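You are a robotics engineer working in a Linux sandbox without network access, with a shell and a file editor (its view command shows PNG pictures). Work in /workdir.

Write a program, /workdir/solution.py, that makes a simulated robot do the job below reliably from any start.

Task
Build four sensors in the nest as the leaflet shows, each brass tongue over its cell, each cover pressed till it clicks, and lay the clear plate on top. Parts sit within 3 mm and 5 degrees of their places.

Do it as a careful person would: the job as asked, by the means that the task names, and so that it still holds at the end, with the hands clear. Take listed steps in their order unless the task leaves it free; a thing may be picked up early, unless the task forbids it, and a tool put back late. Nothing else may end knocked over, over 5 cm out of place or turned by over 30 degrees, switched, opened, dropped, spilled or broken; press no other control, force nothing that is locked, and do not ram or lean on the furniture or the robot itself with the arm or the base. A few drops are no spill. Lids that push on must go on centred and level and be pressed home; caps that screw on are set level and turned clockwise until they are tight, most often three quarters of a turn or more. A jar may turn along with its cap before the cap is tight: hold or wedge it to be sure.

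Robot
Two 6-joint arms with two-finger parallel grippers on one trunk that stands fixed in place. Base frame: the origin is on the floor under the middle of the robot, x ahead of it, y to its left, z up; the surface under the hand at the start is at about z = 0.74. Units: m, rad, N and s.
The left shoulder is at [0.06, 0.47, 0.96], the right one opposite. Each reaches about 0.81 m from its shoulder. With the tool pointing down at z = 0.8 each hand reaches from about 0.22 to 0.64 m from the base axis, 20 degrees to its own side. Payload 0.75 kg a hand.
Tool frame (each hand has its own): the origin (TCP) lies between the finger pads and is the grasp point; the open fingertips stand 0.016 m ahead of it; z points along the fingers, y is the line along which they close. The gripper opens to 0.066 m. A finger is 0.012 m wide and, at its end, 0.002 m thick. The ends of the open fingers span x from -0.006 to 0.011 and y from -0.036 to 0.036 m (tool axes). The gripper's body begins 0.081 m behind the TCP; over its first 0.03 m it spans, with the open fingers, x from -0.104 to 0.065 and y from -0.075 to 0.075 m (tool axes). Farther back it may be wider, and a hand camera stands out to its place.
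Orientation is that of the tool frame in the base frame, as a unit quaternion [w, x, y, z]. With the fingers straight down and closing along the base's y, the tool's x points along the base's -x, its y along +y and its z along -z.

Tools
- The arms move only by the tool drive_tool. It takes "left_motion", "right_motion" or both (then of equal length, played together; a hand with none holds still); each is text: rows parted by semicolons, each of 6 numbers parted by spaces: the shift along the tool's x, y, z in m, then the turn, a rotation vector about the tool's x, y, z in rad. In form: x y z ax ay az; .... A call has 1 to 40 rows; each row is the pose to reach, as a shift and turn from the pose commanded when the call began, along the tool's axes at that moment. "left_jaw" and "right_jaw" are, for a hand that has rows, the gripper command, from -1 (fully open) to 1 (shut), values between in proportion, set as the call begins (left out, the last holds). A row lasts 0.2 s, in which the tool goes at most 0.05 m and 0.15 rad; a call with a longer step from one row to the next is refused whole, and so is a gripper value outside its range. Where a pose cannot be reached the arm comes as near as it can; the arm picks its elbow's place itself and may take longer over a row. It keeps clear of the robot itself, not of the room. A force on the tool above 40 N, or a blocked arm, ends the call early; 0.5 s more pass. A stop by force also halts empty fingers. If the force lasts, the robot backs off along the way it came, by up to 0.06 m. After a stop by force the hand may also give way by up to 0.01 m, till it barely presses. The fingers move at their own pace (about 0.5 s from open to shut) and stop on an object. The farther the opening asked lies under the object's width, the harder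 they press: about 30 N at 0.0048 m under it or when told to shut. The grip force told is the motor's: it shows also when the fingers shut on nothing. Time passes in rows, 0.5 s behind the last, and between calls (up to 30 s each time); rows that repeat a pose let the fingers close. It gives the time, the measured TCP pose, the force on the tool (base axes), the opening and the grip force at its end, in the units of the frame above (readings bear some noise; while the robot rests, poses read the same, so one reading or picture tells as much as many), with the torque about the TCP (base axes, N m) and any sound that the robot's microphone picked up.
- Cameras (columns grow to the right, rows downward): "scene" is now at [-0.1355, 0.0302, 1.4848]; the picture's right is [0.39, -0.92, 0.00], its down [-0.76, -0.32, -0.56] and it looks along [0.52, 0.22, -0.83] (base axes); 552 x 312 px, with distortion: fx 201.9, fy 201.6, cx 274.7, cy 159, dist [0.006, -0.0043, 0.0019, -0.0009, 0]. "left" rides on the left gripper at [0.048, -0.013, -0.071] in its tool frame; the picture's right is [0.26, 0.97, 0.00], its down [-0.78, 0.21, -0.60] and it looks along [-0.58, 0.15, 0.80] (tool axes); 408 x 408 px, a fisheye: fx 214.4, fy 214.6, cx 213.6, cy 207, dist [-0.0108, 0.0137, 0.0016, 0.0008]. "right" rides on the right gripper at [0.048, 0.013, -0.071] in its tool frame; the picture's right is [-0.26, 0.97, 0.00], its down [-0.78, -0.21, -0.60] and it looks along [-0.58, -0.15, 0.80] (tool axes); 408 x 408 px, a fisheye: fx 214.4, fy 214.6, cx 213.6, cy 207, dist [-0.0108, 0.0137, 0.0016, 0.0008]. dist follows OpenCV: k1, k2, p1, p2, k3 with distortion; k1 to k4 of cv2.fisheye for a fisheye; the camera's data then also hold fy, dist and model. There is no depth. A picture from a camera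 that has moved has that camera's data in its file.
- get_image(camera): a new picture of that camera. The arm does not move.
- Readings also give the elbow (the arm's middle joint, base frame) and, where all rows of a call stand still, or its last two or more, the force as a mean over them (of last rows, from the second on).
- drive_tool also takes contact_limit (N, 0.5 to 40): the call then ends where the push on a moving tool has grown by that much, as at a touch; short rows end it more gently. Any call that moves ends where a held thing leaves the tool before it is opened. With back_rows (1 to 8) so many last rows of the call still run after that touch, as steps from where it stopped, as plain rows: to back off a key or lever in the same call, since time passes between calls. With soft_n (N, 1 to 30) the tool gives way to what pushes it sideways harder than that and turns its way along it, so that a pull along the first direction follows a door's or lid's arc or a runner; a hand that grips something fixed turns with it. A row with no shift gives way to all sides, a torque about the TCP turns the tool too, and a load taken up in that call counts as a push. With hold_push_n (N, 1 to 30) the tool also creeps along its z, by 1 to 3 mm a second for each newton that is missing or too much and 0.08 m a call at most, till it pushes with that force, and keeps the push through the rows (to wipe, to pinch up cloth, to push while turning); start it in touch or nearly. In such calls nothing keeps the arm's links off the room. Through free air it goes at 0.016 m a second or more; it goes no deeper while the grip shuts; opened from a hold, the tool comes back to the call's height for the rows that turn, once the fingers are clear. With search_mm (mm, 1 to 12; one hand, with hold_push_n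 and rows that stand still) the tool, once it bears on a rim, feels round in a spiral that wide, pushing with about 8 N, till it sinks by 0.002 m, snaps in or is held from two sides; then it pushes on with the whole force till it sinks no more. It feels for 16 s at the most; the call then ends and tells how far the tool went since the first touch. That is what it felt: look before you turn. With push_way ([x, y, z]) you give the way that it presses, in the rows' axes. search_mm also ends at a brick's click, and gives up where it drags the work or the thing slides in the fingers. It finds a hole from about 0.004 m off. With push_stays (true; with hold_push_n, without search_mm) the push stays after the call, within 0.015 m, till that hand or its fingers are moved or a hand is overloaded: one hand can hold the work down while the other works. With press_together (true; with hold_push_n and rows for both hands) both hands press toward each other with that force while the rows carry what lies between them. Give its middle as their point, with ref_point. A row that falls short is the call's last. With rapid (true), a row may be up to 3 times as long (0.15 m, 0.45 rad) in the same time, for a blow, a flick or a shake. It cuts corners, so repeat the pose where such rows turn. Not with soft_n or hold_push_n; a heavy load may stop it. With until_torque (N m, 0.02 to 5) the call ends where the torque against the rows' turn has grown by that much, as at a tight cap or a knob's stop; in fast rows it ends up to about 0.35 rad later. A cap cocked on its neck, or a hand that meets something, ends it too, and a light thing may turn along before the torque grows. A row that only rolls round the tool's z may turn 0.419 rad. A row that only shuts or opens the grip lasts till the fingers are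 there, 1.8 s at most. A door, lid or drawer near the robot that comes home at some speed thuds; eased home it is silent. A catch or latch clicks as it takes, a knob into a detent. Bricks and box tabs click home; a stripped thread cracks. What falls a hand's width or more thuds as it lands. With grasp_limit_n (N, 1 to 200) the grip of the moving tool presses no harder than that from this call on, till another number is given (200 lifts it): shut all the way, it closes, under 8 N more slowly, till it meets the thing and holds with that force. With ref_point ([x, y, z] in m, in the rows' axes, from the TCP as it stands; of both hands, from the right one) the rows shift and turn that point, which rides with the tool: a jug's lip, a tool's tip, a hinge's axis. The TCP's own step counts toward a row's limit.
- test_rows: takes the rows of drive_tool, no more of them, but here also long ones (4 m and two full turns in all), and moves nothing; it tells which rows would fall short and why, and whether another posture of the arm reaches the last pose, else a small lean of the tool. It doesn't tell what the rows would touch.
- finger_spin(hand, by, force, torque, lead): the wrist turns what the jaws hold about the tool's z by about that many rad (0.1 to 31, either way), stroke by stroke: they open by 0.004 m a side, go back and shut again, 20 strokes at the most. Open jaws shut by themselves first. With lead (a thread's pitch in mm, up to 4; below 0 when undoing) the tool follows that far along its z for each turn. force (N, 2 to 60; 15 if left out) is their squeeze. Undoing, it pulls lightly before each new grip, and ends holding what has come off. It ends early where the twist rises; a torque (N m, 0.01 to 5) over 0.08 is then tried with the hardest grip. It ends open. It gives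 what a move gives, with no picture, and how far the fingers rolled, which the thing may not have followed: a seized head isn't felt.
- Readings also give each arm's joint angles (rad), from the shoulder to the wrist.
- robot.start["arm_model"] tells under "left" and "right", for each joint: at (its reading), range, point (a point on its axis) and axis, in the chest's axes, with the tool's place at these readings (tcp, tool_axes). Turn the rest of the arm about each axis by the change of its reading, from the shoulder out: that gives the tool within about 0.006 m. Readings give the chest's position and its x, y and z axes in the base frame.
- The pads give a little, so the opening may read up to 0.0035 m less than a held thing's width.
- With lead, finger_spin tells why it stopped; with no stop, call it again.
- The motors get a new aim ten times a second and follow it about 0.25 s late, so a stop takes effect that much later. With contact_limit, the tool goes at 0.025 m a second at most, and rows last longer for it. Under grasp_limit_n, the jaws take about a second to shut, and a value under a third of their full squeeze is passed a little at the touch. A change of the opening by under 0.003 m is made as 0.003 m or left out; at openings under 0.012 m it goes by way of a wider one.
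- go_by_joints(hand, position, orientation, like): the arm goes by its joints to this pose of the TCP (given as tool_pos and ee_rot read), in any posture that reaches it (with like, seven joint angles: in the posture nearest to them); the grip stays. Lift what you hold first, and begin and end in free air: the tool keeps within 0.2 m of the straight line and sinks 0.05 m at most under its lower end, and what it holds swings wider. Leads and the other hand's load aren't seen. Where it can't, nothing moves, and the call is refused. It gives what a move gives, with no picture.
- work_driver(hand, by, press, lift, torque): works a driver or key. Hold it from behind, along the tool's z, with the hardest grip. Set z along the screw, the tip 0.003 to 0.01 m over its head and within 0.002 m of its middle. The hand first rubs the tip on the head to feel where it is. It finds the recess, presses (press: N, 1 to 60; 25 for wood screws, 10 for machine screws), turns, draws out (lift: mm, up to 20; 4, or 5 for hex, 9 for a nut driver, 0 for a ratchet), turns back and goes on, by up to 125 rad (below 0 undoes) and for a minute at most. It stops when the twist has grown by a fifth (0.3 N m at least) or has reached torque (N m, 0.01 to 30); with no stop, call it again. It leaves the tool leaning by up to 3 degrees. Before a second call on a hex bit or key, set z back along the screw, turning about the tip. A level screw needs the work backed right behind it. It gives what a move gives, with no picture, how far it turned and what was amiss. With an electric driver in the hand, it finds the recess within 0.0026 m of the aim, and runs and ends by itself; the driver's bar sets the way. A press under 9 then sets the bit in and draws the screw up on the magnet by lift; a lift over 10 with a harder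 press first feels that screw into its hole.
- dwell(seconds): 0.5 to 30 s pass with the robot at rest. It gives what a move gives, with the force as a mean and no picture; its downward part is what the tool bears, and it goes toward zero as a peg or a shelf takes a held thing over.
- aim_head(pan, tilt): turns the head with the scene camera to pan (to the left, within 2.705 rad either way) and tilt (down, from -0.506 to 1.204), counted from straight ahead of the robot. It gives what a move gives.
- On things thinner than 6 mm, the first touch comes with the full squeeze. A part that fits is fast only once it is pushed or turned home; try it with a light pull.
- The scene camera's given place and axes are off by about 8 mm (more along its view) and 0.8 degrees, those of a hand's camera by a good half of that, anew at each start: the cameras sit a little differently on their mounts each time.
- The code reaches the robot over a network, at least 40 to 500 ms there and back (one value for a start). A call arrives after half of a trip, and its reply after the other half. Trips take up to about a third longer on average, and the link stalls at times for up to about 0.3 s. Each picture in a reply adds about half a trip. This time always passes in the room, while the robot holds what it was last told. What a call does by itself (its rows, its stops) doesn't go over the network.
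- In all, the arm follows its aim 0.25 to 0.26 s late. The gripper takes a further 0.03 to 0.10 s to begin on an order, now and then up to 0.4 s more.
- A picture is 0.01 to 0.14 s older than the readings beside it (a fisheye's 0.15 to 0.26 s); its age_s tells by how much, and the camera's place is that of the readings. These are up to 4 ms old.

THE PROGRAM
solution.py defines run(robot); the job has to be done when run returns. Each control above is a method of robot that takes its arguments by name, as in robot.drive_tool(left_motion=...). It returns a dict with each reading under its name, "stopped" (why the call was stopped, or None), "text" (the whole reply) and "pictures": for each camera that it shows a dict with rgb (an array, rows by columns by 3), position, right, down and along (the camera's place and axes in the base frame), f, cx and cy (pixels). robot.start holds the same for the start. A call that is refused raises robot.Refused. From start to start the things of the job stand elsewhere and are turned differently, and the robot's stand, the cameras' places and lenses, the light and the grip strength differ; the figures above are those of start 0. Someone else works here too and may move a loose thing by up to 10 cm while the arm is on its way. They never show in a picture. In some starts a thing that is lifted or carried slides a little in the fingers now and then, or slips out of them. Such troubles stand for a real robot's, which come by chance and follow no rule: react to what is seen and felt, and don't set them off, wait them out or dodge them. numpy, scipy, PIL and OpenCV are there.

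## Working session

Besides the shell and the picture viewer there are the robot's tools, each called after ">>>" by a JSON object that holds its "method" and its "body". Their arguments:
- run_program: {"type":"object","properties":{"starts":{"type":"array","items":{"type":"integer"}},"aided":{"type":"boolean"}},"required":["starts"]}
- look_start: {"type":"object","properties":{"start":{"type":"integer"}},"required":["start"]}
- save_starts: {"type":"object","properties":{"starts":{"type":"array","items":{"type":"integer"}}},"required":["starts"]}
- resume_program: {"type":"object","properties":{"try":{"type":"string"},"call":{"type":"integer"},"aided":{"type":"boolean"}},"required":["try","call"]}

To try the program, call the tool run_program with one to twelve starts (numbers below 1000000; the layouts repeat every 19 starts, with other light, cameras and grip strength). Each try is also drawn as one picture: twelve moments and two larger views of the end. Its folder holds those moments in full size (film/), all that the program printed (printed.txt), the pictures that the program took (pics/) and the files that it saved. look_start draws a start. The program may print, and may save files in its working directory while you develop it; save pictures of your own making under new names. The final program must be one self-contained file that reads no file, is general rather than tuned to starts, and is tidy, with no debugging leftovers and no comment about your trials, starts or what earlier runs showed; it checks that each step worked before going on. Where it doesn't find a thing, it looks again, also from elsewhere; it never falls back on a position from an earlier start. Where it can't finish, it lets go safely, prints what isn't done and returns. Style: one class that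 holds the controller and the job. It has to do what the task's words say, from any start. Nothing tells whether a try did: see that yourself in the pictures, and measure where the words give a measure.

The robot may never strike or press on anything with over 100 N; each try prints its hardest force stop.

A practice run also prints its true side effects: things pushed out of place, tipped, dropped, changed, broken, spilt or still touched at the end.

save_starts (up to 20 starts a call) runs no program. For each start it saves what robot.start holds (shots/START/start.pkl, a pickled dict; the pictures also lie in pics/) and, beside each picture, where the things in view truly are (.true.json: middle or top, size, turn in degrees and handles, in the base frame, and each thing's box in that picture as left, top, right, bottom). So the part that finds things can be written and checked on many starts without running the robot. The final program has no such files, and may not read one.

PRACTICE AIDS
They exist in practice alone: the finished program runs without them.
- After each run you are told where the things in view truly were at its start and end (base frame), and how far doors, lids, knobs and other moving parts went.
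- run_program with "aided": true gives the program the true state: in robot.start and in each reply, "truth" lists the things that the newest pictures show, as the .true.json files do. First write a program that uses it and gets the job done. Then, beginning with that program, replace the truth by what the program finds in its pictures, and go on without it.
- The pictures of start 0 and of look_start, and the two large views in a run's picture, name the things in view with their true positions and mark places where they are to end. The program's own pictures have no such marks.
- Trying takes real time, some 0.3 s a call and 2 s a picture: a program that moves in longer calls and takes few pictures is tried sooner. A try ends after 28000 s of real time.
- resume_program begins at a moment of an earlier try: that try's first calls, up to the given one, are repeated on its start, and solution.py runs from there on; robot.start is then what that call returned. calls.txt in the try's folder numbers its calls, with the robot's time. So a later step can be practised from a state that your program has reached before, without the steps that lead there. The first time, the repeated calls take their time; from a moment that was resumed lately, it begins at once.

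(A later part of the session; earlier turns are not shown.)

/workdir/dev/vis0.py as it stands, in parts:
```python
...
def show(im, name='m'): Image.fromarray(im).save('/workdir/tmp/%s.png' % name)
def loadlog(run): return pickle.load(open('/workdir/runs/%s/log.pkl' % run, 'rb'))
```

```bash
cd /workdir; cat dev/base.py dev/vis0.py dev/vis1.py dev/mdl.py
```

```text
import numpy as np, cv2, pickle, time
from scipy.spatial.transform import Rotation as Rot

def q2R(q):
    return Rot.from_quat([q[1], q[2], q[3], q[0]]).as_matrix()
def R2q(R):
    x, y, z, w = Rot.from_matrix(R).as_quat(); return [float(w), float(x), float(y), float(z)]
def rx(a): c, s = np.cos(a), np.sin(a); return np.array([[1, 0, 0], [0, c, -s], [0, s, c]])
def ry(a): c, s = np.cos(a), np.sin(a); return np.array([[c, 0, s], [0, 1, 0], [-s, 0, c]])
def rz(a): c, s = np.cos(a), np.sin(a); return np.array([[c, -s, 0], [s, c, 0], [0, 0, 1]])
def down(yaw=0.0, pitch=0.0, roll=0.0):
    return rz(yaw) @ ry(-pitch) @ rx(roll) @ np.diag([-1., 1., -1.])
def rv(R): return Rot.from_matrix(R).as_rotvec()
SIDE = {'left': -1, 'right': 1}
SH = {h: np.array([0.06, -0.47 * s, 0.96]) for h, s in SIDE.items()}
UP = np.array([0.05955, 0, 0.3]); FORE = 0.3; HAND = 0.1997
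T0 = np.array([[0, 0, 1], [0, 1, 0], [-1, 0, 0.]])
def fk(h, q):
    s = SIDE[h]
    R = rz(s * q[0]) @ ry(q[1]); p = SH[h] + R @ UP
    R = R @ ry(q[2] - np.pi / 2); p = p + R[:, 0] * FORE
    R = R @ rx(s * q[3]) @ ry(q[4]) @ rx(s * q[5])
    return p + R[:, 0] * HAND, R @ T0
def ik(h, p, R, reach=0.598):
    s = SIDE[h]; w = p - R[:, 2] * HAND - SH[h]
    d = np.linalg.norm(w); a = np.linalg.norm(UP)
    if d > reach: return None
    az = np.arctan2(w[1], w[0]); el = np.arctan2(w[2], np.hypot(w[0], w[1]))
    e1 = el + np.arccos((a * a + d * d - FORE ** 2) / (2 * a * d))
    e2 = el - np.arccos((FORE ** 2 + d * d - a * a) / (2 * FORE * d))
    q1 = np.arctan2(UP[2], UP[0]) - e1; q2 = -e2 - q1 + np.pi / 2
    M = (rz(az) @ ry(-e2)).T @ R @ T0.T
    q4 = np.arccos(np.clip(M[0, 0], -1, 1)); q3 = np.arctan2(M[1, 0], -M[2, 0]); q5 = np.arctan2(M[0, 1], M[0, 2])
    return np.array([s * az, q1, q2, s * q3, q4, s * q5])

class Ex:
    def __init__(s, robot):
        s.r = robot; s.last = robot.start; s.log = []; s.moves = []; s.verbose = True
        s.cmd = {h: s.pose(h) for h in SIDE}
    def pose(s, h):
        return np.array(s.last[h + '_tool_pos']), q2R(s.last[h + '_ee_rot'])
    def joints(s, h):
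        return np.delete(np.array(s.last[h + '_joint angles']), 2)
    def rows(s, h, poses, jaw=None, tag='', **kw):
        while poses:
            part, poses = poses[:40], poses[40:]
            p0, R0 = s.cmd[h]
            for p, R in part: assert ik(h, p, R, 0.602) is not None, 'reach'
            rows = [np.r_[R0.T @ (p - p0), rv(R0.T @ R)] for p, R in part]
            a = {h + '_motion': '; '.join(' '.join('%.6f' % v for v in r) for r in rows)}
            if jaw is not None: a[h + '_jaw'] = jaw
            s.last = s.r.drive_tool(**a, **kw)
            p, R = s.cmd[h] = part[-1]
            pm, Rm = s.pose(h)
            s.moves.append(dict(tag=tag, h=h, cmd=(p, R), n=len(part), last={k: v for k, v in s.last.items() if k not in ('pictures', 'truth')}))
            if s.last['stopped']: s.cmd[h] = (pm, Rm); poses = []
            if s.verbose or s.last['stopped']:
                print(tag, h, np.round(p, 4), 'err', np.round((pm - p) * 1e3, 1), 'deg', np.round(np.degrees(rv(Rm @ R.T)), 2), 'F', s.last[h + '_ft_force'], 'gap', s.last[h + '_finger_gap'], s.last['stopped'] or '', 'clk', s.last['clock'])
        return s.last
    def move(s, h, p=None, R=None, jaw=None, step=0.04, hold=0, **kw):
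        p0, R0 = s.cmd[h]
        p = p0 if p is None else np.array(p, float); R = R0 if R is None else R
        return s.movej(h, ik(h, p, R), jaw, step, hold, **kw)
    def movej(s, h, q, jaw=None, step=0.04, hold=0, n=1, **kw):
        q0 = ik(h, *s.cmd[h], 0.606)
        while True:
            P = [fk(h, q0 + (q - q0) * i / n) for i in range(n + 1)]
            if all(np.linalg.norm(b[0] - a[0]) <= step and np.linalg.norm(rv(a[1].T @ b[1])) < 0.14 for a, b in zip(P, P[1:])): break
            n += 1
        return s.rows(h, P[1:] + [P[-1]] * hold, jaw, **kw)
    def snap(s, cam, tag=''):
        r = s.r.get_image(camera=cam)
        s.log.append(dict(tag=tag, cam=cam, pic=r['pictures'][cam], cmd=dict(s.cmd), last={k: v for k, v in s.last.items() if k != 'pictures'}, truth=r.get('truth')))
        return r
    def save(s):
        pickle.dump(s.log, open('log.pkl', 'wb')); pickle.dump(s.moves, open('moves.pkl', 'wb'))
from base import *
from scipy.spatial import ConvexHull
from scipy.optimize import least_squares
from types import SimpleNamespace as NS
from PIL import Image
np.set_printoptions(precision=4, suppress=True, linewidth=170)
def frame(p=(0, 0, 0), R=np.eye(3)):
    T = np.eye(4); T[:3, :3] = R; T[:3, 3] = p; return T
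def inv(T): return frame(-T[:3, :3].T @ T[:3, 3], T[:3, :3].T)
def ap(T, P): return np.asarray(P) @ T[:3, :3].T + T[:3, 3]
def ex(x): return frame(x[:3], Rot.from_rotvec(x[3:]).as_matrix())
def lg(T): return np.r_[T[:3, 3], rv(T[:3, :3])]
def mkview(pic):
    R = np.c_[pic['right'], pic['down'], pic['along']]; u, _, vt = np.linalg.svd(R)
    img = pic['rgb'].astype(np.float32)
    v = NS(T=frame(pic['position'], u @ vt), f=np.array([pic['f'], pic['fy']]), c=np.array([pic['cx'], pic['cy']]), k=np.array(pic['dist']), fish=pic['model'] == 'fisheye', rgb=pic['rgb'], img=img)
    v.free = np.ones(img.shape[:2], bool)
    return v
def project(v, P):
    P = np.atleast_2d(P)
    if v.fish:
        r = np.hypot(P[:, 0], P[:, 1]); th = np.arctan2(r, P[:, 2]); t2 = th * th; k = v.k
        s = th * (1 + t2 * (k[0] + t2 * (k[1] + t2 * (k[2] + t2 * k[3])))) / np.maximum(r, 1e-12)
        return P[:, :2] * s[:, None] * v.f + v.c
    x, y = (P[:, :2] / np.maximum(P[:, 2:], 1e-3)).T; r2 = x * x + y * y; k = v.k; g = 1 + r2 * (k[0] + r2 * (k[1] + r2 * k[4]))
    return np.c_[x * g + 2 * k[2] * x * y + k[3] * (r2 + 2 * x * x), y * g + k[2] * (r2 + 2 * y * y) + 2 * k[3] * x * y] * v.f + v.c
def rays(v, uv):
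    uv = np.atleast_2d(np.asarray(uv, float)); m = (uv - v.c) / v.f
    if v.fish:
        d = np.maximum(np.hypot(*m.T), 1e-9); th = d.copy(); k = v.k
        for _ in range(12):
            t2 = th * th; th = th - 0.8 * (th * (1 + t2 * (k[0] + t2 * (k[1] + t2 * (k[2] + t2 * k[3])))) - d)
        return np.c_[m * (np.sin(th) / d)[:, None], np.cos(th)]
    x = m.copy()
    for _ in range(6): x += (uv - project(v, np.c_[x, np.ones(len(x))])) / v.f
    r = np.c_[x, np.ones(len(x))]; return r / np.linalg.norm(r, axis=1, keepdims=True)
def pnp(v, P, uv, T0):
    r = least_squares(lambda x: (project(v, ap(T0 @ ex(x), P)) - uv).ravel(), np.zeros(6), x_scale=[.01] * 3 + [.1] * 3)
    return T0 @ ex(r.x), np.sqrt(np.mean(r.fun ** 2))
def rectify(v, Tco, xr, yr, z, res):
    xs = np.arange(xr[0], xr[1], res); ys = np.arange(yr[1], yr[0], -res)
    X, Y = np.meshgrid(xs, ys)
    uv = project(v, ap(Tco, np.c_[X.ravel(), Y.ravel(), np.full(X.size, z)])).astype(np.float32).reshape(*X.shape, 2)
    return cv2.remap(v.rgb, uv[..., 0], uv[..., 1], cv2.INTER_CUBIC)
def grid(im, xr, yr, res, step, lab=2):
    im = np.ascontiguousarray(im); o = im.copy()
    for i in range(int(np.ceil(xr[0] / step)), int(xr[1] / step) + 1):
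        u = int(round((i * step - xr[0]) / res)); cv2.line(o, (u, 0), (u, o.shape[0]), (0, 0, 255), 1)
        if i % lab == 0: cv2.putText(im, '%g' % round(i * step * 1e3, 1), (u + 2, 12), 0, 0.4, (255, 255, 0)); cv2.putText(o, '%g' % round(i * step * 1e3, 1), (u + 2, 12), 0, 0.4, (255, 255, 0))
    for i in range(int(np.ceil(yr[0] / step)), int(yr[1] / step) + 1):
        u = int(round((yr[1] - i * step) / res)); cv2.line(o, (0, u), (o.shape[1], u), (0, 0, 255), 1)
        if i % lab == 0: cv2.putText(im, '%g' % round(i * step * 1e3, 1), (2, u - 2), 0, 0.4, (255, 255, 0)); cv2.putText(o, '%g' % round(i * step * 1e3, 1), (2, u - 2), 0, 0.4, (255, 255, 0))
    return cv2.addWeighted(im, 0.75, o, 0.25, 0)
def show(im, name='m'): Image.fromarray(im).save('/workdir/tmp/%s.png' % name)
def loadlog(run): return pickle.load(open('/workdir/runs/%s/log.pkl' % run, 'rb'))
from vis0 import *
COUNTS = {'on': None, 'i': 0}
def nsamp(L, ds):
    n = np.maximum(1, np.round(L / ds)).astype(int)
    if COUNTS['on'] is not None:
        i = COUNTS['i']; COUNTS['i'] += 1
        if i < len(COUNTS['on']): return COUNTS['on'][i]
        COUNTS['on'].append(n)
    return n
def unit(v): return v / np.maximum(np.linalg.norm(v, axis=-1, keepdims=True), 1e-12)
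def oblong(w, d, r=0.0, n=4):
    if not r: return np.array([[w, d], [-w, d], [-w, -d], [w, -d]]) / 2
    a = np.linspace(0, np.pi / 2, n + 1)
    return np.concatenate([c + r * np.c_[np.cos(a + k * np.pi / 2), np.sin(a + k * np.pi / 2)] for k, c in enumerate(oblong(w - 2 * r, d - 2 * r))])
def circle(r, n=24):
    a = np.arange(n) * 2 * np.pi / n; return r * (1 + 3.3 / n ** 2) * np.c_[np.cos(a), np.sin(a)]
def lift(xy, z): return np.c_[xy, np.full(len(xy), z)]
def strokes(A, B, N1, N2, sharp, w, ds, tint=(0, 0, 0)):
    L = np.linalg.norm(B - A, axis=1); n = nsamp(L, ds); i = np.repeat(np.arange(len(A)), n)
    t = (np.arange(len(i)) - np.repeat(np.cumsum(n) - n, n) + 0.5) / n[i]
    return dict(P=A[i] + (B - A)[i] * t[:, None], D=unit(B - A)[i], N1=N1[i], N2=N2[i], O=unit(N1 + N2)[i], crease=(sharp * np.ones(len(A)))[i] * w, rim=np.full(len(i), w * 1.0), len=(L / n)[i], tint=np.tile(np.array(tint, float), (len(i), 1)))
def loft(rings, T=np.eye(4), w=1.0, crease=0.5, ds=0.002, hides=True, tint=(0, 0, 0)):
    V = np.array([ap(T, r) for r in rings]); W = np.roll(V, -1, 1)
    S = unit(np.cross(W[1:] - V[:-1], V[1:] - W[:-1]))
    caps = [unit(np.cross(V[k], W[k]).sum(0)) for k in (0, -1)]
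    F = np.concatenate([np.tile(-caps[0], (1, V.shape[1], 1)), S, np.tile(caps[1], (1, V.shape[1], 1))])
    A, B, N1, N2 = (np.concatenate([a.reshape(-1, 3), b.reshape(-1, 3)]) for a, b in ((V, V[:-1]), (W, V[1:]), (F[:-1], S), (F[1:], np.roll(S, 1, 1))))
    e = strokes(A, B, N1, N2, ((N1 * N2).sum(1) < 0.8) * crease, w, ds, tint)
    N = np.concatenate([S.reshape(-1, 3), [-caps[0], caps[1]]])
    e['solids'] = [np.c_[N, -(V.reshape(-1, 3) @ N.T).max(0)]] if hides else []
    e['verts'] = V.reshape(-1, 3)
    return e
def prism(xy, z0, z1, T=np.eye(4), **kw): return loft([lift(xy, z0), lift(xy, z1)], T, **kw)
def decal(xy, z, T=np.eye(4), w=1.0, ds=0.002, tint=(0, 0, 0)):
    A = ap(T, lift(xy, z)); N = np.tile(T[:3, 2], (len(A), 1))
    e = strokes(A, np.roll(A, -1, 0), N, N, 1.0, w, ds, tint); e['solids'] = []; e['verts'] = A; e['O'] = np.cross(e['D'], T[:3, 2])
    return e
def join(parts):
    m = NS(solids=sum((p['solids'] for p in parts), []), **{k: np.concatenate([p[k] for p in parts]) for k in parts[0] if k != 'solids'})
    m.part = np.concatenate([np.full(len(p['P']), i) for i, p in enumerate(parts)])
    return m
def hidden(P, eye, solids, eps=0.0004):
    out = np.zeros(len(P), bool); L = np.linalg.norm(eye - P, axis=1); U = (eye - P) / L[:, None]
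    for H in solids:
        d = P @ H[:, :3].T + H[:, 3] + 0.00005; u = U @ H[:, :3].T
        t = -d / np.where(np.abs(u) < 1e-9, 1e-9, u)
        enter = np.maximum(np.where(u < 0, t, 0).max(1), 0); leave = np.minimum(np.where(u >= 0, t, 9).min(1), L)
        out |= leave - enter > eps
    return out
def moved(solids, T):
    Ti = inv(T); return [H @ Ti for H in solids]
def visible(v, m, Tco, others=()):
    """Tco: model in the camera frame; others: solids in the camera frame."""
    eye = inv(Tco)[:3, 3]; to = eye - m.P
    a, b = (m.N1 * to).sum(1) > 0, (m.N2 * to).sum(1) > 0
    w = np.where(a != b, m.rim, (a & b) * m.crease)
    i = np.flatnonzero(w > 0)
    Pc = ap(Tco, m.P[i]); uv = project(v, Pc); px = np.round(uv).astype(int); H, W = v.free.shape
    ok = (px[:, 0] > 2) & (px[:, 0] < W - 3) & (px[:, 1] > 2) & (px[:, 1] < H - 3) & (Pc[:, 2] > 0.005)
    ok[ok] = v.free[px[ok, 1], px[ok, 0]]; i = i[ok]
    i = i[~hidden(m.P[i], eye, m.solids + moved(others, inv(Tco)))]
    return i, w[i]
def normals(v, m, Tco, i):
    Pc = ap(Tco, m.P[i]); uv = project(v, Pc)
    t = (project(v, Pc + m.D[i] @ Tco[:3, :3].T * 1e-4) - uv) * 1e4
    n = unit(t)[:, ::-1] * [-1, 1]
    n *= np.where(((project(v, Pc + m.O[i] @ Tco[:3, :3].T * 1e-4) - uv) * n).sum(1) < 0, -1, 1)[:, None]
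    return Pc, uv, n, np.linalg.norm(t, axis=1) * m.len[i]
MIX = np.array([[1, 1, 1], [1.5, -1.5, 0], [0.75, 0.75, -1.5]], np.float32) / np.array([[3], [1], [1]], np.float32)
def prep(v):
    g = cv2.GaussianBlur(v.img, (0, 0), 0.6)
    v.gx = cv2.Sobel(g, cv2.CV_32F, 1, 0, scale=1 / 8); v.gy = cv2.Sobel(g, cv2.CV_32F, 0, 1, scale=1 / 8)
    if v.fish:
        Y, X = np.mgrid[:g.shape[0], :g.shape[1]]; v.free &= np.hypot(X - v.c[0], Y - v.c[1]) < 232
    return v
def profiles(v, uv, n, tint, reach):
    s = np.arange(-reach - 0.5, reach + 0.75, 0.5)
    X = (uv[:, None] + s[:, None] * n[:, None]).astype(np.float32)
    gx, gy = (cv2.remap(g, X[..., 0], X[..., 1], cv2.INTER_CUBIC) for g in (v.gx, v.gy))
    d = gx * n[:, :1, None] + gy * n[:, 1:, None]; t = gy * n[:, :1, None] - gx * n[:, 1:, None]
    size = np.linalg.norm(d @ MIX.T, axis=2); across = np.linalg.norm(t @ MIX.T, axis=2)
    e = np.where(tint.any(1)[:, None], np.maximum((d * tint[:, None]).sum(2), 0), size)
    return s, e, size ** 2 / (size ** 2 + 2 * across ** 2 + 1e-6)
def match(v, m, Tco, i, w, reach):
    Pc, uv, n, px = normals(v, m, Tco, i)
    s, e, al = profiles(v, uv, n, m.tint[i], reach)
    mid = e[:, 1:-1]; peak = (mid >= e[:, :-2]) & (mid > e[:, 2:])
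    good = mid / (mid + 6) * al[:, 1:-1] * peak * (mid > 1.5)
    k = (good * np.exp(-(s[1:-1] / reach) ** 2)).argmax(1); r = np.arange(len(i))
    a, b, c = e[r, k], e[r, k + 1], e[r, k + 2]
    off = s[k + 1] + 0.25 * np.clip((a - c) / np.minimum(a - 2 * b + c, -1e-6), -1, 1)
    return Pc, uv, n, off, good[r, k], w * np.minimum(px, 4) / 3
def jac(v, Pc, uv, n):
    return np.stack([((project(v, Pc + d) - uv) * n).sum(1) * 1e5 for d in np.eye(3) * 1e-5], 1)
def fit(v, m, Tco, reaches=(8, 6, 4, 3, 2, 2), sig=(0.02, 0.02, 0.02, 0.1, 0.1, 0.1), others=(), T0=None):
    T0 = Tco if T0 is None else T0; Wp = np.diag(1 / np.array(sig) ** 2)
    for reach in reaches:
        i, w = visible(v, m, Tco, others)
        if len(i) < 6: return NS(T=Tco, score=0, n=0, rms=9, cov=np.eye(6))
        Pc, uv, n, off, good, w = match(v, m, Tco, i, w, reach)
        g = jac(v, Pc, uv, n) @ Tco[:3, :3]; J = np.c_[g, np.cross(m.P[i], g)]
        x = np.zeros(6); x0 = lg(inv(T0) @ Tco)
        for k in range(5):
            res = off - J @ x; c = max(0.5, reach / (1.5 + k))
            ww = w * good / (1 + (res / c) ** 2) ** 2 / max(0.5, reach / 4) ** 2
            A = J.T @ (J * ww[:, None]) + Wp; x = np.linalg.solve(A, J.T @ (ww * off) - Wp @ x0)
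        Tco = Tco @ ex(x)
    res = off - J @ x; hit = good * np.exp(-res ** 2 / 0.8)
    return NS(T=Tco, score=(w * hit).sum() / w.sum(), n=w.sum(), rms=np.sqrt((ww * res ** 2).sum() / max(ww.sum(), 1e-9)), cov=np.linalg.inv(A), i=i, hit=hit, res=res, w=w)
def overlay(v, items, s=3, crop=None, rot=True, others=(), bright=1.0):
    im = cv2.resize(np.clip(v.img * bright, 0, 255).astype(np.uint8), None, fx=s, fy=s, interpolation=cv2.INTER_CUBIC)
    for k, (m, T) in enumerate(items):
        i, w = visible(v, m, T, others)
        for u in (project(v, ap(T, m.P[i])) + 0.5) * s - 0.5:
            cv2.circle(im, (int(u[0] * 16), int(u[1] * 16)), 16, [(255, 0, 255), (255, 255, 0), (0, 255, 0), (0, 160, 255)][k % 4], -1, cv2.LINE_AA, 4)
    if crop is not None:
        c, r = crop; im = cv2.getRectSubPix(im, (int(2 * r * s), int(2 * r * s)), (float(int(c[0] * s)), float(int(c[1] * s))))
    return np.ascontiguousarray(im[::-1, ::-1]) if rot else im
def tile(ims, cols):
    ims = list(ims) + [np.zeros_like(ims[0])] * (-len(ims) % cols)
    return np.vstack([np.hstack(ims[i:i + cols]) for i in range(0, len(ims), cols)])
def bundle(build, par, views, Ts, free, reaches=(3, 2, 2), intr=False, sig=0.003, posesig=None, others=None):
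    """fit named model parameters and one pose per view"""
    par = dict(par); Ts = list(Ts); p0 = np.array([par[k] for k in free])
    for reach in reaches:
        COUNTS.update(on=[], i=0); m = build(NS(**par)); dP = []
        for k in free:
            COUNTS['i'] = 0; dP.append((build(NS(**{**par, k: par[k] + 1e-5})).P - m.P) / 1e-5)
        COUNTS['on'] = None; dP = np.array(dP).reshape(len(free), len(m.P), 3)
        nf = len(free) + 6 * intr; N = nf + 6 * len(views); Js, offs, ws = [], [], []
        for a, (v, T) in enumerate(zip(views, Ts)):
            i, w = visible(v, m, T, others[a] if others else ()); Pc, uv, n, off, good, w = match(v, m, T, i, w, reach)
            g = jac(v, Pc, uv, n) @ T[:3, :3]; J = np.zeros((len(i), N))
            J[:, :len(free)] = np.einsum('kij,ij->ik', dP[:, i], g)
            if intr:
                d = uv - v.c; th2 = np.arctan2(np.hypot(*Pc[:, :2].T), Pc[:, 2]) ** 2; dn = (d * n).sum(1)
                J[:, len(free):nf] = np.c_[d[:, 0] * n[:, 0], d[:, 1] * n[:, 1], n * 100, dn * th2, dn * th2 ** 2]
            J[:, nf + 6 * a:nf + 6 * a + 6] = np.c_[g, np.cross(m.P[i], g)]
            Js.append(J); offs.append(off); ws.append(w * good)
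        J, off, w = np.vstack(Js), np.concatenate(offs), np.concatenate(ws); x = np.zeros(N)
        W = np.r_[np.full(len(free), 1 / sig ** 2), np.full(nf - len(free), 1 / 0.02 ** 2), np.tile(1 / np.array(posesig or [.01] * 3 + [.1] * 3) ** 2, len(views))]
        x0 = np.r_[[par[k] for k in free] - p0, np.zeros(N - len(free))]
        for k in range(6):
            res = off - J @ x; ww = w / (1 + (res / max(0.5, reach / (1.5 + k))) ** 2) ** 2 * 4
            A = J.T @ (J * ww[:, None]) + np.diag(W); x = np.linalg.solve(A, J.T @ (ww * off) - W * x0)
        for j, k in enumerate(free): par[k] += x[j]
        if intr:
            y = x[len(free):nf]
            for v in views: v.f = v.f * (1 + y[:2]); v.c = v.c + y[2:4] * 100; v.k = v.k + [y[4], y[5], 0, 0]
        Ts = [T @ ex(x[nf + 6 * a:nf + 6 * a + 6]) for a, T in enumerate(Ts)]
    sd = np.sqrt(np.diag(np.linalg.inv(A)))
    print('rms %.3f' % np.sqrt((ww * res ** 2).sum() / ww.sum()), ' '.join('%s=%.2f(%.2f)' % (k, par[k] * 1e3, sd[j] * 1e3) for j, k in enumerate(free)))
    if intr: print(views[0].f, views[0].c, views[0].k, sd[len(free):nf])
    return par, Ts
def gfit(items_fn, par, free, reaches=(4, 3, 2, 2), sig=None, quiet=False, centre={}):
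    """items_fn(par) -> [(view, model, Tco, others)]; numeric fit of any named parameters"""
    par = dict(par); p0 = np.array([centre.get(k, par[k]) for k in free]); W = np.array([1 / (sig or {}).get(k, 0.005) ** 2 for k in free])
    for reach in reaches:
        COUNTS.update(on=[], i=0); items = items_fn(par); M = []
        for v, m, T, o in items:
            i, w = visible(v, m, T, o); M.append((i,) + match(v, m, T, i, w, reach))
        J = []
        for k in free:
            COUNTS['i'] = 0; it = items_fn({**par, k: par[k] + 1e-5})
            J.append(np.concatenate([((project(v, ap(T, m.P[a[0]])) - a[2]) * a[3]).sum(1) * 1e5 for (v, m, T, o), a in zip(it, M)]))
        COUNTS['on'] = None
        J = np.array(J).T; off = np.concatenate([a[4] for a in M]); w = np.concatenate([a[5] * a[6] for a in M]); x = np.zeros(len(free)); x0 = np.array([par[k] for k in free]) - p0
        for k in range(6):
            res = off - J @ x; ww = w / (1 + (res / max(0.5, reach / (1.5 + k))) ** 2) ** 2 * 4
            A = J.T @ (J * ww[:, None]) + np.diag(W); x = np.linalg.solve(A, J.T @ (ww * off) - W * x0)
        for j, k in enumerate(free): par[k] += x[j]
    sd = np.sqrt(np.diag(np.linalg.inv(A)))
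    if not quiet: print('rms %.3f' % np.sqrt((ww * res ** 2).sum() / ww.sum()), ' '.join('%s=%.2f(%.2f)' % (k, par[k] * 1e3, sd[j] * 1e3) for j, k in enumerate(free)))
    return par
def mount(h):
    s = SIDE[h]; R = np.array([[-0.2566 * s, 0.9665, 0], [-0.7752, -0.2058 * s, -0.5973], [-0.5773, -0.1533 * s, 0.8020]]).T
    u, _, vt = np.linalg.svd(R); return frame([0.048, 0.013 * s, -0.071], u @ vt)

def search(v, m, Tco, steps, blur=1.5, keep=3, others=(), most=160):
    """best of the poses Tco @ step, by edge strength under the model's outline"""
    i, w = visible(v, m, Tco, others)
    if len(i) < 6: return [Tco]
    w = w * np.minimum(normals(v, m, Tco, i)[3], 4)
    pick = np.searchsorted(np.cumsum(w), (np.arange(most) + 0.5) / most * w.sum()); i = i[pick]
    n = normals(v, m, Tco, i)[2].astype(np.float32); C = Tco @ steps
    uv = project(v, (np.einsum('kab,nb->kna', C[:, :3, :3], m.P[i]) + C[:, None, :3, 3]).reshape(-1, 3)).reshape(len(C), -1, 2).astype(np.float32)
    gx, gy = (cv2.remap(cv2.GaussianBlur(g, (0, 0), blur) * v.free[..., None], uv[..., 0], uv[..., 1], cv2.INTER_LINEAR) for g in (v.gx, v.gy))
    d = gx * n[:, :1] + gy * n[:, 1:]; tint = m.tint[i]
    e = np.where(tint.any(1), np.maximum((d * tint).sum(2), 0), np.linalg.norm(d @ MIX.T, axis=2))
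    score = (e / (e + 6)).mean(1); out = []
    for _ in range(keep):
        k = score.argmax(); out.append(C[k]); score[np.abs(uv - uv[k]).mean((1, 2)) < blur] = -1
    return out
def shifts(*axes):
    X = np.stack(np.meshgrid(*[np.arange(-round(a / s), round(a / s) + 1) * s if a else [0.0] for a, s in axes]), -1).reshape(-1, 6)
    T = np.tile(np.eye(4), (len(X), 1, 1)); T[:, :3, 3] = X[:, :3]; T[:, :3, :3] = Rot.from_rotvec(X[:, 3:]).as_matrix(); return T
NO = (0, 1)
from vis1 import *
NEST = dict(t=0.012, ax=0.0475, a0=0.0579, a1=0.0696, a2=0.0818, aw=0.0039, ah=0.0093, px=0.103, pr=0.0036, ph=0.042, cx=0.0475, cy=0.0334, ix=0.037, iy=0.018, bt=0.003, bh=0.005, lx=0.013, ly=0.013)
def nest(p):
    parts = [prism(oblong(0.24, 0.17), -p.t, 0, ds=0.003, crease=1.0)]
    parts[0]['rim'] *= parts[0]['P'][:, 2] > -1e-4; parts[0]['crease'] *= parts[0]['P'][:, 2] > -1e-4
    for sx in (-1, 1):
        parts.append(prism(circle(p.pr, 12), 0, p.ph, frame([sx * p.px, 0, 0]), w=0.5))
        for sy in (-1, 1):
            Rz = rz(0 if sy > 0 else np.pi)
            parts.append(decal(np.array([[p.aw, p.a0], [p.aw, p.a1], [p.ah, p.a1], [0, p.a2], [-p.ah, p.a1], [-p.aw, p.a1], [-p.aw, p.a0]]), 0.0001, frame([sx * p.ax, 0, 0], Rz), w=2, tint=(-1, 1, 0)))
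            for a, b in oblong(2, 2):
                c = np.array([sx * p.cx + a * p.ix, sy * p.cy + b * p.iy])
                parts.append(prism(oblong(p.lx + p.bt, p.bt) + c + [a * (p.bt - p.lx) / 2, b * p.bt / 2], 0, p.bh, w=0.5))
                parts.append(prism(oblong(p.bt, p.ly + p.bt) + c + [a * p.bt / 2, b * (p.bt - p.ly) / 2], 0, p.bh, w=0.5))
    return join(parts)
FING = dict(xa0=-0.0017, xb0=0.0079, yi0=0.0002, yo0=0.0019, xa1=-0.0233, xb1=0.0198, yi1=0.0055, yo1=0.0281, ya1=0.006, sl=-0.0005, ya0=0.0001, z1=-0.044)
def fingers(p, gap):
    parts = []
    for s in (1, -1):
        g = gap / 2
        rings = [np.array([[xb, s * (g + yo), z], [xa, s * (g + yo), z + d], [xa, s * (g + ya), z + d], [xb, s * (g + yi), z]])[::s] for xa, xb, yi, ya, yo, z, d in
                 ((p.xa1, p.xb1, p.yi1, p.ya1, p.yo1, p.z1, 0), (p.xa0, p.xb0, p.yi0, p.ya0, p.yo0, 0.016, p.sl))]
        f = loft(rings, crease=0.0, tint=(0.33, 0.33, 0.33)); f['rim'] = f['rim'] * (f['P'][:, 2] > p.z1 + 0.004)
        parts.append(f)
        parts.append(prism(oblong(0.052, 0.028) + [-0.001, s * (g + 0.0175)], -0.09, p.z1 - 0.001, w=0.0))
    return join(parts)

SHELL = dict(w=0.072, d=0.034, r=0.007, h0=0.006, w1=0.067, d1=0.029, r1=0.005, h1=0.008, gx=-0.018, gr=0.007, rr=0.0135, rl=0.006, rt=0.0012, rh=0.003,
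             mx=0.016, mix=0.013, miy=0.0125, ml=0.006, mh=0.003, sy=0.019, sz=0.008, sa=0.35, s1=0.022, sr=0.0062, s2=0.030, sr2=0.005, s3=0.036, sr3=0.003, s4=0.042, bw=0.016, bd=0.004, bh=0.009)
GOLD = (-1, 0, 1)
def shell(p):
    parts = [prism(oblong(p.w, p.d, p.r), 0, p.h0, crease=0.3), prism(oblong(p.w1, p.d1, p.r1), p.h0, p.h1, w=0.3),
             decal(circle(p.gr) + [p.gx, 0], p.h1 + 1e-4, w=2, tint=GOLD)]
    for k, (a, b) in enumerate(oblong(2, 2)):
        parts.append(prism(oblong(p.rt, p.rl) + [p.rr, 0], p.h1, p.h1 + p.rh, frame([p.gx, 0, 0], rz(np.pi / 4 + k * np.pi / 2)), w=0.3))
        c = np.array([p.mx + a * p.mix, b * p.miy])
        parts.append(prism(oblong(p.ml + p.rt, p.rt) + c + [a * (p.rt - p.ml) / 2, b * p.rt / 2], p.h1, p.h1 + p.mh, w=0.3))
        parts.append(prism(oblong(p.rt, p.ml + p.rt) + c + [a * p.rt / 2, b * (p.rt - p.ml) / 2], p.h1, p.h1 + p.mh, w=0.3))
    parts.append(prism(oblong(p.bw, 0.004) + [0, p.d / 2 + p.bd - 0.002], 0.001, p.bh, w=0.3))
    S = frame([0, p.sy, p.sz], rx(p.sa - np.pi / 2))
    parts += [prism(circle(p.sr, 16), 0.002, p.s1, S, w=0.7, crease=0), prism(circle(p.sr2, 12), p.s1, p.s2, S, w=0.3, crease=0), prism(circle(p.sr3, 12), p.s2, p.s4, S, w=0.7, crease=0)]
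    return join(parts)
COVER = dict(w=0.072, d=0.034, r=0.007, h=0.012, dr=0.0015)
def cover(p):
    return join([prism(oblong(p.w, p.d, p.r), 0, p.h, crease=0.7), decal(circle(p.dr, 8), p.h + 1e-4, w=2, tint=(0.33, 0.33, 0.33))])
CELL = dict(r=0.01225, h=0.005, r0=0.012)
def cell(p):
    return join([loft([lift(circle(p.r0), 0), lift(circle(p.r), p.h)], crease=1.0)])
MODULE = dict(w=0.024, d=0.023, h=0.002, sx=0.003, sw=0.010, sd=0.014, sh=0.0045, t0=-0.007, t1=-0.029, tw=0.006, tz=0.008, tt=0.0008, sy=0.0)
GREEN = (0, -1, 1)
def module(p):
    return join([prism(oblong(p.w, p.d), 0, p.h, crease=0.0), prism(oblong(p.sw, p.sd) + [p.sx, p.sy], p.h, p.sh, crease=0.5),
                 prism(oblong(p.t0 - p.t1, p.tw) + [(p.t0 + p.t1) / 2, 0], p.tz - p.tt, p.tz, crease=0, tint=GOLD)])
PLATE = dict(w=0.228, d=0.08, h=0.012, kr=0.012, kh=0.034, hx=0.103, hr=0.005)
def plate(p):
    return join([prism(oblong(p.w, p.d), 0, p.h, hides=False, ds=0.004, crease=1.0), prism(circle(p.kr), p.h, p.kh, crease=0.3, w=2)] + [decal(circle(p.hr, 12) + [s * p.hx, 0], p.h) for s in (-1, 1)])
```

View /workdir/start0/pics/000_scene.png

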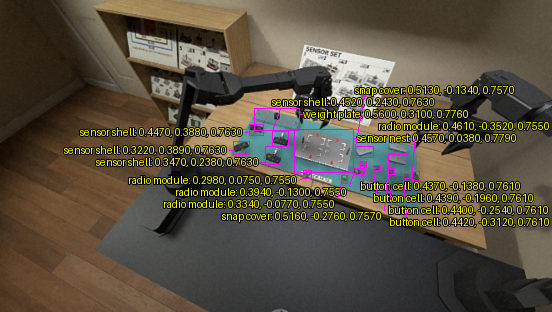

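```bash
cd /workdir; cat dev/t3.py dev/t4.py dev/t5.py dev/t7.py dev/t8.py dev/mont.py; tail -30 solution.py; ls runs/005_start0 runs/005_start0/pics | head -70
```

```text
from mdl import *
L=[l for l in loadlog('005_start0')[:24] if l['last'][l['cam']+'_finger_gap']>0.01]
D=[(l['cam'][0]+'0_',l['cam'],l['last'][l['cam']+'_finger_gap'],prep(mkview(l['pic']))) for l in L]
for s in range(1,19):
    d=pickle.load(open(f'/workdir/shots/{s}/start.pkl','rb'))
    for h in SIDE: D.append((h[0]+str(s)+'_',h,0.066,prep(mkview(d['pictures'][h]))))
par=dict(FING); sig={}; m=fingers(NS(**par),0.066); S=shifts((.012,.0015),(.012,.0015),(.009,.003),NO,NO,NO)
for key,h,g,v in D:
    if key+'0' in par: continue
    T0=inv(mount(h))
    r=max((fit(v,m,T,(5,4,3,2,2),[.005]*3+[.008]*3,T0=T0) for T in search(v,m,T0,S)),key=lambda r:r.score)
    M=inv(r.T); x=np.r_[M[:3,3]-mount(h)[:3,3],rv(M[:3,:3]@T0[:3,:3])]
    for k in range(6): par[key+str(k)]=x[k]; sig[key+str(k)]=0.004 if k<3 else 0.004
def items(par):
    p=NS(**par); cache={}; out=[]
    for key,h,g,v in D:
        M=mount(h); E=ex(np.array([par[key+str(k)] for k in range(6)]))
        if g not in cache: cache[g]=fingers(p,g)
        out.append((v,cache[g],inv(frame(M[:3,3]+E[:3,3],E[:3,:3]@M[:3,:3])),()))
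    return out
par=gfit(items,par,[k for k in par if k!='z1'],(3,2,2,2),sig,quiet=True,centre={k:0 for k in sig})
print({k:round(float(par[k]),5) for k in FING})
for h in 'lr':
    X=np.array([[par[f'{h}{s}_{k}'] for k in range(6)] for s in range(19)])*1e3; print(h,'s0',X[0],'\n mean',X.mean(0),'\n sd',X.std(0),'\n max',abs(X).max(0))

it=items(par)
for j in (0,3,10,13):
    v,m,T,o=it[j]; r=fit(v,m,T,(1.5,),[1e-6]*6); print(j,np.round(r.res[r.hit>.2][::4],1))
from mdl import *
L=loadlog('005_start0'); V=[prep(mkview(l['pic'])) for l in L]
MO={'left':np.array([1.02,-2.39,1.83,-4.8,-2.4,-2.0])*1e-3,'right':np.array([-7.41,-3.82,1.65,.9,-9.6,.5])*1e-3}
M={h:frame(mount(h)[:3,3]+x[:3],ex(x)[:3,:3]@mount(h)[:3,:3]) for h,x in MO.items()}
def qof(l): return np.delete(np.array(l['last'][l['cam']+'_joint angles']),2)
def cam(l,off): return frame(*fk(l['cam'],qof(l)+off))@M[l['cam']]
FM=fingers(NS(**FING),0.0675)
O=[moved(FM.solids,inv(M[l['cam']])) for l in L]
mn=nest(NS(**NEST)); Tn=frame([0.457,0.038,0.763],rz(np.radians(-88)))
if __name__=='__main__':
  OFF={}
  obs={'left':[(np.delete(d[0]['left_joint angles'],2),d[3]) for d in pickle.load(open('/workdir/tmp/t1.pkl','rb'))],'right':[]}
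  for j in (24,25,26,27,72):
    T=inv(cam(L[j],0))@Tn
    r=max((fit(V[j],mn,t,(12,8,6,4,3,2,2),others=O[j]) for t in search(V[j],mn,T,shifts((.03,.004),(.03,.004),NO,NO,NO,(.06,.03)),2.5,5,O[j])),key=lambda r:r.score); print(j,r.score)
    obs['right'].append((qof(L[j]),r.T))
  for h in SIDE:
    def res(x): return np.r_[np.concatenate([lg(inv(T)@inv(frame(*fk(h,q+x[:6]))@M[h])@Tn@ex(x[6:]))/([5e-4]*3+[3e-3]*3) for q,T in obs[h]]),x[:6]/.05,x[6:]/[.0004,.0004,.004,.001,.001,.004]]
    r=least_squares(res,np.zeros(12)); print(h,r.x*1e3,np.sqrt(np.mean(r.fun**2))); OFF[h]=r.x[:6]
  pickle.dump(OFF,open('/workdir/tmp/off0.pkl','wb'))
from t4 import *
import sys
OFF=pickle.load(open('/workdir/tmp/off0.pkl','rb'))
def pose(x,y,z,deg,dx=0,dy=0): return frame([x,y,z],rz(np.radians(deg)))@frame([dx,dy,0])
JOBS=dict(shell=(shell,SHELL,pose(.347,.238,.751,-92,0,-.0205),('w','d')),cover=(cover,COVER,pose(.516,-.276,.751,-88),('w',)),cell=(cell,CELL,pose(.44,-.254,.759,0),('r',)),
  module=(module,MODULE,pose(.394,-.13,.751,93,.0085),('d',)),plate=(plate,PLATE,pose(.56,.31,.759,-88),('w',)))
ims=[]
for name in sys.argv[1:]:
    build,par,Tw,fixed=JOBS[name]; m=build(NS(**par)); I=[i for i,l in enumerate(L) if l['tag']==name]; Ts=[]
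    for i in I:
        T=inv(cam(L[i],OFF[L[i]['cam']]))@Tw; s=[.004,.004,.002,.008,.008,.015]
        r=max((fit(V[i],m,t,(4,3,2,2),s,O[i],T) for t in search(V[i],m,T,shifts((.006,.001),(.006,.001),NO,NO,NO,NO),1.2,3,O[i])),key=lambda r:r.score); Ts.append(r.T)
    par,Ts=bundle(build,par,[V[i] for i in I],Ts,[k for k in par if k not in fixed],(3,3,2,2,2,1.5),posesig=[.002]*3+[.001]*3,others=[O[i] for i in I],sig=0.002 if name!='shell' else np.float64(0.002))
    for i,T in zip(I,Ts): print((lg(inv(Tw)@cam(L[i],OFF[L[i]['cam']])@T)*1e3).round(1)[:3],end=' ')
    print(); m=build(NS(**par)); pickle.dump((par,I,Ts),open('/workdir/tmp/%s.pkl'%name,'wb'))
    r={'shell':75,'cover':75,'cell':30,'module':45,'plate':150}[name]
    ims+=[overlay(V[I[k]],[(m,Ts[k])],225/r,(project(V[I[k]],ap(Ts[k],m.verts.mean(0)))[0],r),others=O[I[k]],bright=1.4) for k in (1,3,4,6)]
show(tile(ims,4))
from t4 import *
Mv=pickle.load(open('/workdir/runs/006_start0/moves.pkl','rb')); h='left'
def qs(m):
    l=m['last']; return ik(h,*m['cmd'],.606),np.delete(np.array(l['left_joint angles']),2),ik(h,np.array(l['left_tool_pos']),q2R(l['left_ee_rot']),.606)
for tag in ('still','ramp','ramp2','ramp3'):
    A=np.array([qs(m) for m in Mv if m['tag']==tag]); z=qs(Mv[0])[0]
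    print(tag,'cmd',((A[[0,-1],0,0]-z[0])*1e3).round())
    for j in range(6): print('  j%d'%(j+1),' '.join('%d'%round(x) for x in (A[:,1,j]-z[j])*1e3))
L6=loadlog('006_start0'); OFF=pickle.load(open('/workdir/tmp/off0.pkl','rb')); S=[m for m in Mv if m['tag']=='servo']; rows=[]
for l,m in zip(L6,S):
    v=prep(mkview(l['pic'])); T=inv(cam(l,OFF[h]))@Tn; o=moved(FM.solids,inv(M[h]))
    r=fit(v,mn,T,(8,6,4,3,2,2,1.5),others=o); tip=np.array([0,0,0.014])
    true=ap(Tn@inv(r.T)@inv(M[h]),tip); qc,q,q2=qs(m)
    a=ap(frame(*fk(h,q+OFF[h])),tip); b=ap(frame(*fk(h,q2+OFF[h])),tip)
    Tc=v.T@inv(ex(np.array([0.0481,-0.0128,-0.071,-0.545,-0.4184,1.2634]))); q3=ik(h,Tc[:3,3],Tc[:3,:3],.61); c=ap(frame(*fk(h,q3+OFF[h])),tip)
    rows.append([true,a,b,c,ap(frame(*fk(h,m['qt']+OFF[h])),tip)])
R=np.array(rows)*1e3
for k,n in enumerate(('joints','tcp','cam','target')): print(n,'sd vs true',(R[3:,k+1]-R[3:,0]).std(0).round(2))
print('mean3',(R[3:,1:4].mean(1)-R[3:,0]).std(0).round(2))
E=R[:,0]-R[:,4]; E-=E[3:].mean(0)
for k in range(3): print('iter',k,E[3+k::3].std(0).round(2))
from vis0 import *
Mv=pickle.load(open('/workdir/runs/006_start0/moves.pkl','rb')); h='left'
def J(q):
    p,R=fk(h,q); return np.array([np.r_[fk(h,q+d)[0]-p,rv(fk(h,q+d)[1]@R.T)]*1e6 for d in np.eye(6)*1e-6]).T
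A=[]
for m in Mv:
    l=m['last']; qc=ik(h,*m['cmd'],.606); q1=np.delete(np.array(l['left_joint angles']),2); q2=ik(h,np.array(l['left_tool_pos']),q2R(l['left_ee_rot']),.606)
    A.append([qc,q1,q2,J(q1).T@np.r_[l['left_ft_force'],l['left_wrist_torque']]])
A=np.array(A); print('q1-q2 sd',(A[:,1]-A[:,2]).std(0)*1e3)
for j in range(6):
    e=A[:,2,j]-A[:,0,j]; t=A[:,3,j]; c=np.polyfit(e,t,1); print(j+1,'kp %.1f'%c[0],'zero %.1f'%(-c[1]/c[0]*1e3),'res Nm %.3f'%(t-np.polyval(c,e)).std(),'= mrad %.1f'%((t-np.polyval(c,e)).std()/c[0]*1e3),'still sd %.3f'%t[:12].std(), 'tau range',t.min().round(2),t.max().round(2))
for j in (0,2,4):
    print('j',j+1,'err',' '.join('%d'%round(x) for x in (A[12:52,2,j]-A[12:52,0,j])*1e3)); print('    tau',' '.join('%.2f'%x for x in A[12:52,3,j]))
print(np.round(np.array([(np.array(m['last']['left_tool_pos'])-m['cmd'][0])*1e3 for m in Mv[:40]]).T,1))
import sys
from PIL import Image, ImageDraw
def mont(files, out, scale=2.0, cols=2, crop=None, rot=True):
    ims=[]
    for f in files:
        im=Image.open(f).convert('RGB')
        if crop: im=im.crop(crop)
        im=im.resize((int(im.width*scale),int(im.height*scale)),Image.LANCZOS)
        if rot: im=im.rotate(180)
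        ImageDraw.Draw(im).text((3,3),f.split('/')[-1],fill=(255,255,0))
        ims.append(im)
    w,h=ims[0].size
    W=Image.new('RGB',(w*cols,h*((len(ims)+cols-1)//cols)))
    for i,im in enumerate(ims): W.paste(im,((i%cols)*w,(i//cols)*h))
    W.save(out)
if __name__=='__main__':
    import argparse
    a=argparse.ArgumentParser(); a.add_argument('f',nargs='+'); a.add_argument('-s',type=float,default=2); a.add_argument('-c',type=int,default=2); a.add_argument('--crop',type=int,nargs=4); a.add_argument('-n',action='store_true'); a.add_argument('-o',default='/workdir/tmp/m.png')
    a=a.parse_args(); mont(a.f,a.o,a.s,a.c,a.crop,not a.n)
        return s.rows(h, P[1:] + [P[-1]] * hold, jaw, **kw)
    def snap(s, cam, tag=''):
        r = s.r.get_image(camera=cam)
        s.log.append(dict(tag=tag, cam=cam, pic=r['pictures'][cam], cmd=dict(s.cmd), last={k: v for k, v in s.last.items() if k != 'pictures'}, truth=r.get('truth')))
        return r
    def save(s):
        pickle.dump(s.log, open('log.pkl', 'wb')); pickle.dump(s.moves, open('moves.pkl', 'wb'))

def run(robot):
    e = Ex(robot); e.verbose = False; h = 'left'; rng = np.random.default_rng(0)
    p, R = np.array([0.43, 0.08, 0.86]), down(-0.5)
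    e.last = robot.go_by_joints(hand=h, position=list(p), orientation=R2q(R)); e.cmd[h] = (p, R)
    q0 = ik(h, p, R); qc = q0.copy()
    for i in range(12):
        e.movej(h, qc, tag='still')
    for i in range(60):
        qc = qc + 0.001; e.movej(h, qc, tag='ramp')
    for i in range(30):
        qc = qc - 0.002; e.movej(h, qc, tag='ramp2', hold=3)
    for i in range(15):
        qc = qc + 0.004; e.movej(h, qc, tag='ramp3', n=8)
    LO = np.array([-5.5, 10, 2, -3, -2, -5]) * 1e-3; HI = np.array([5.5, 35, 15, 3, 6, 5]) * 1e-3
    for i in range(60):
        q = e.joints(h); pm, Rm = fk(h, q)
        qt = ik(h, p + [0, 0, -0.015] + rng.normal(size=3) * 0.0012, R) if i % 3 == 0 else qt
        d = qt - q
        qc = np.where(d > 0.001, qt - LO, np.where(d < -0.001, qt - HI, qt - (LO + HI) / 2))
        e.movej(h, qc, tag='servo', n=3, hold=1); e.moves[-1]['qt'] = qt
        e.snap(h, 'servo')
    e.save()
runs/005_start0:
calls.txt
film
film.png
log.pkl
moves.pkl
pics
printed.txt
solution.py

runs/005_start0/pics:
000_left.json
000_left.png
000_right.json
000_right.png
000_scene.json
000_scene.png
006_left.json
006_left.png
008_left.json
008_left.png
011_left.json
011_left.png
013_left.json
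013_left.png
015_left.json
015_left.png
018_left.json
018_left.png
021_left.json
021_left.png
024_left.json
024_left.png
026_left.json
026_left.png
028_left.json
028_left.png
031_left.json
031_left.png
033_left.json
033_left.png
038_right.json
038_right.png
041_right.json
041_right.png
043_right.json
043_right.png
045_right.json
045_right.png
048_right.json
048_right.png
050_right.json
050_right.png
054_right.json
054_right.png
056_right.json
056_right.png
059_right.json
059_right.png
061_right.json
061_right.png
063_right.json
063_right.png
066_right.json
066_right.png
070_right.json
070_right.png
072_right.json
072_right.png
075_right.json
```

```bash
cd /workdir; python3 - <<'E'
import sys; sys.path.insert(0,'dev')
from vis0 import *
L=loadlog('005_start0')
print([(i,l['tag']) for i,l in enumerate(L) if i>=24])
idx=[24,29,37,45,53,61,56,70]
ims=[cv2.resize(L[i]['pic']['rgb'][::-1,::-1].copy(),None,fx=1.2,fy=1.2,interpolation=cv2.INTER_CUBIC) for i in idx]
im=np.vstack([np.hstack(ims[:4]),np.hstack(ims[4:])]); show(im)
E
```

```text
[(24, 'nest'), (25, 'nest'), (26, 'nest'), (27, 'nest'), (28, 'cover'), (29, 'cover'), (30, 'cover'), (31, 'cover'), (32, 'cover'), (33, 'cover'), (34, 'cover'), (35, 'cover'), (36, 'cover'), (37, 'cell'), (38, 'cell'), (39, 'cell'), (40, 'cell'), (41, 'cell'), (42, 'cell'), (43, 'cell'), (44, 'cell'), (45, 'cell'), (46, 'module'), (47, 'module'), (48, 'module'), (49, 'module'), (50, 'module'), (51, 'module'), (52, 'module'), (53, 'module'), (54, 'module'), (55, 'shell'), (56, 'shell'), (57, 'shell'), (58, 'shell'), (59, 'shell'), (60, 'shell'), (61, 'shell'), (62, 'shell'), (63, 'shell'), (64, 'plate'), (65, 'plate'), (66, 'plate'), (67, 'plate'), (68, 'plate'), (69, 'plate'), (70, 'plate'), (71, 'plate'), (72, 'hand'), (73, 'hand'), (74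, 'hand'), (75, 'hand'), (76, 'hand'), (77, 'hand')]
```

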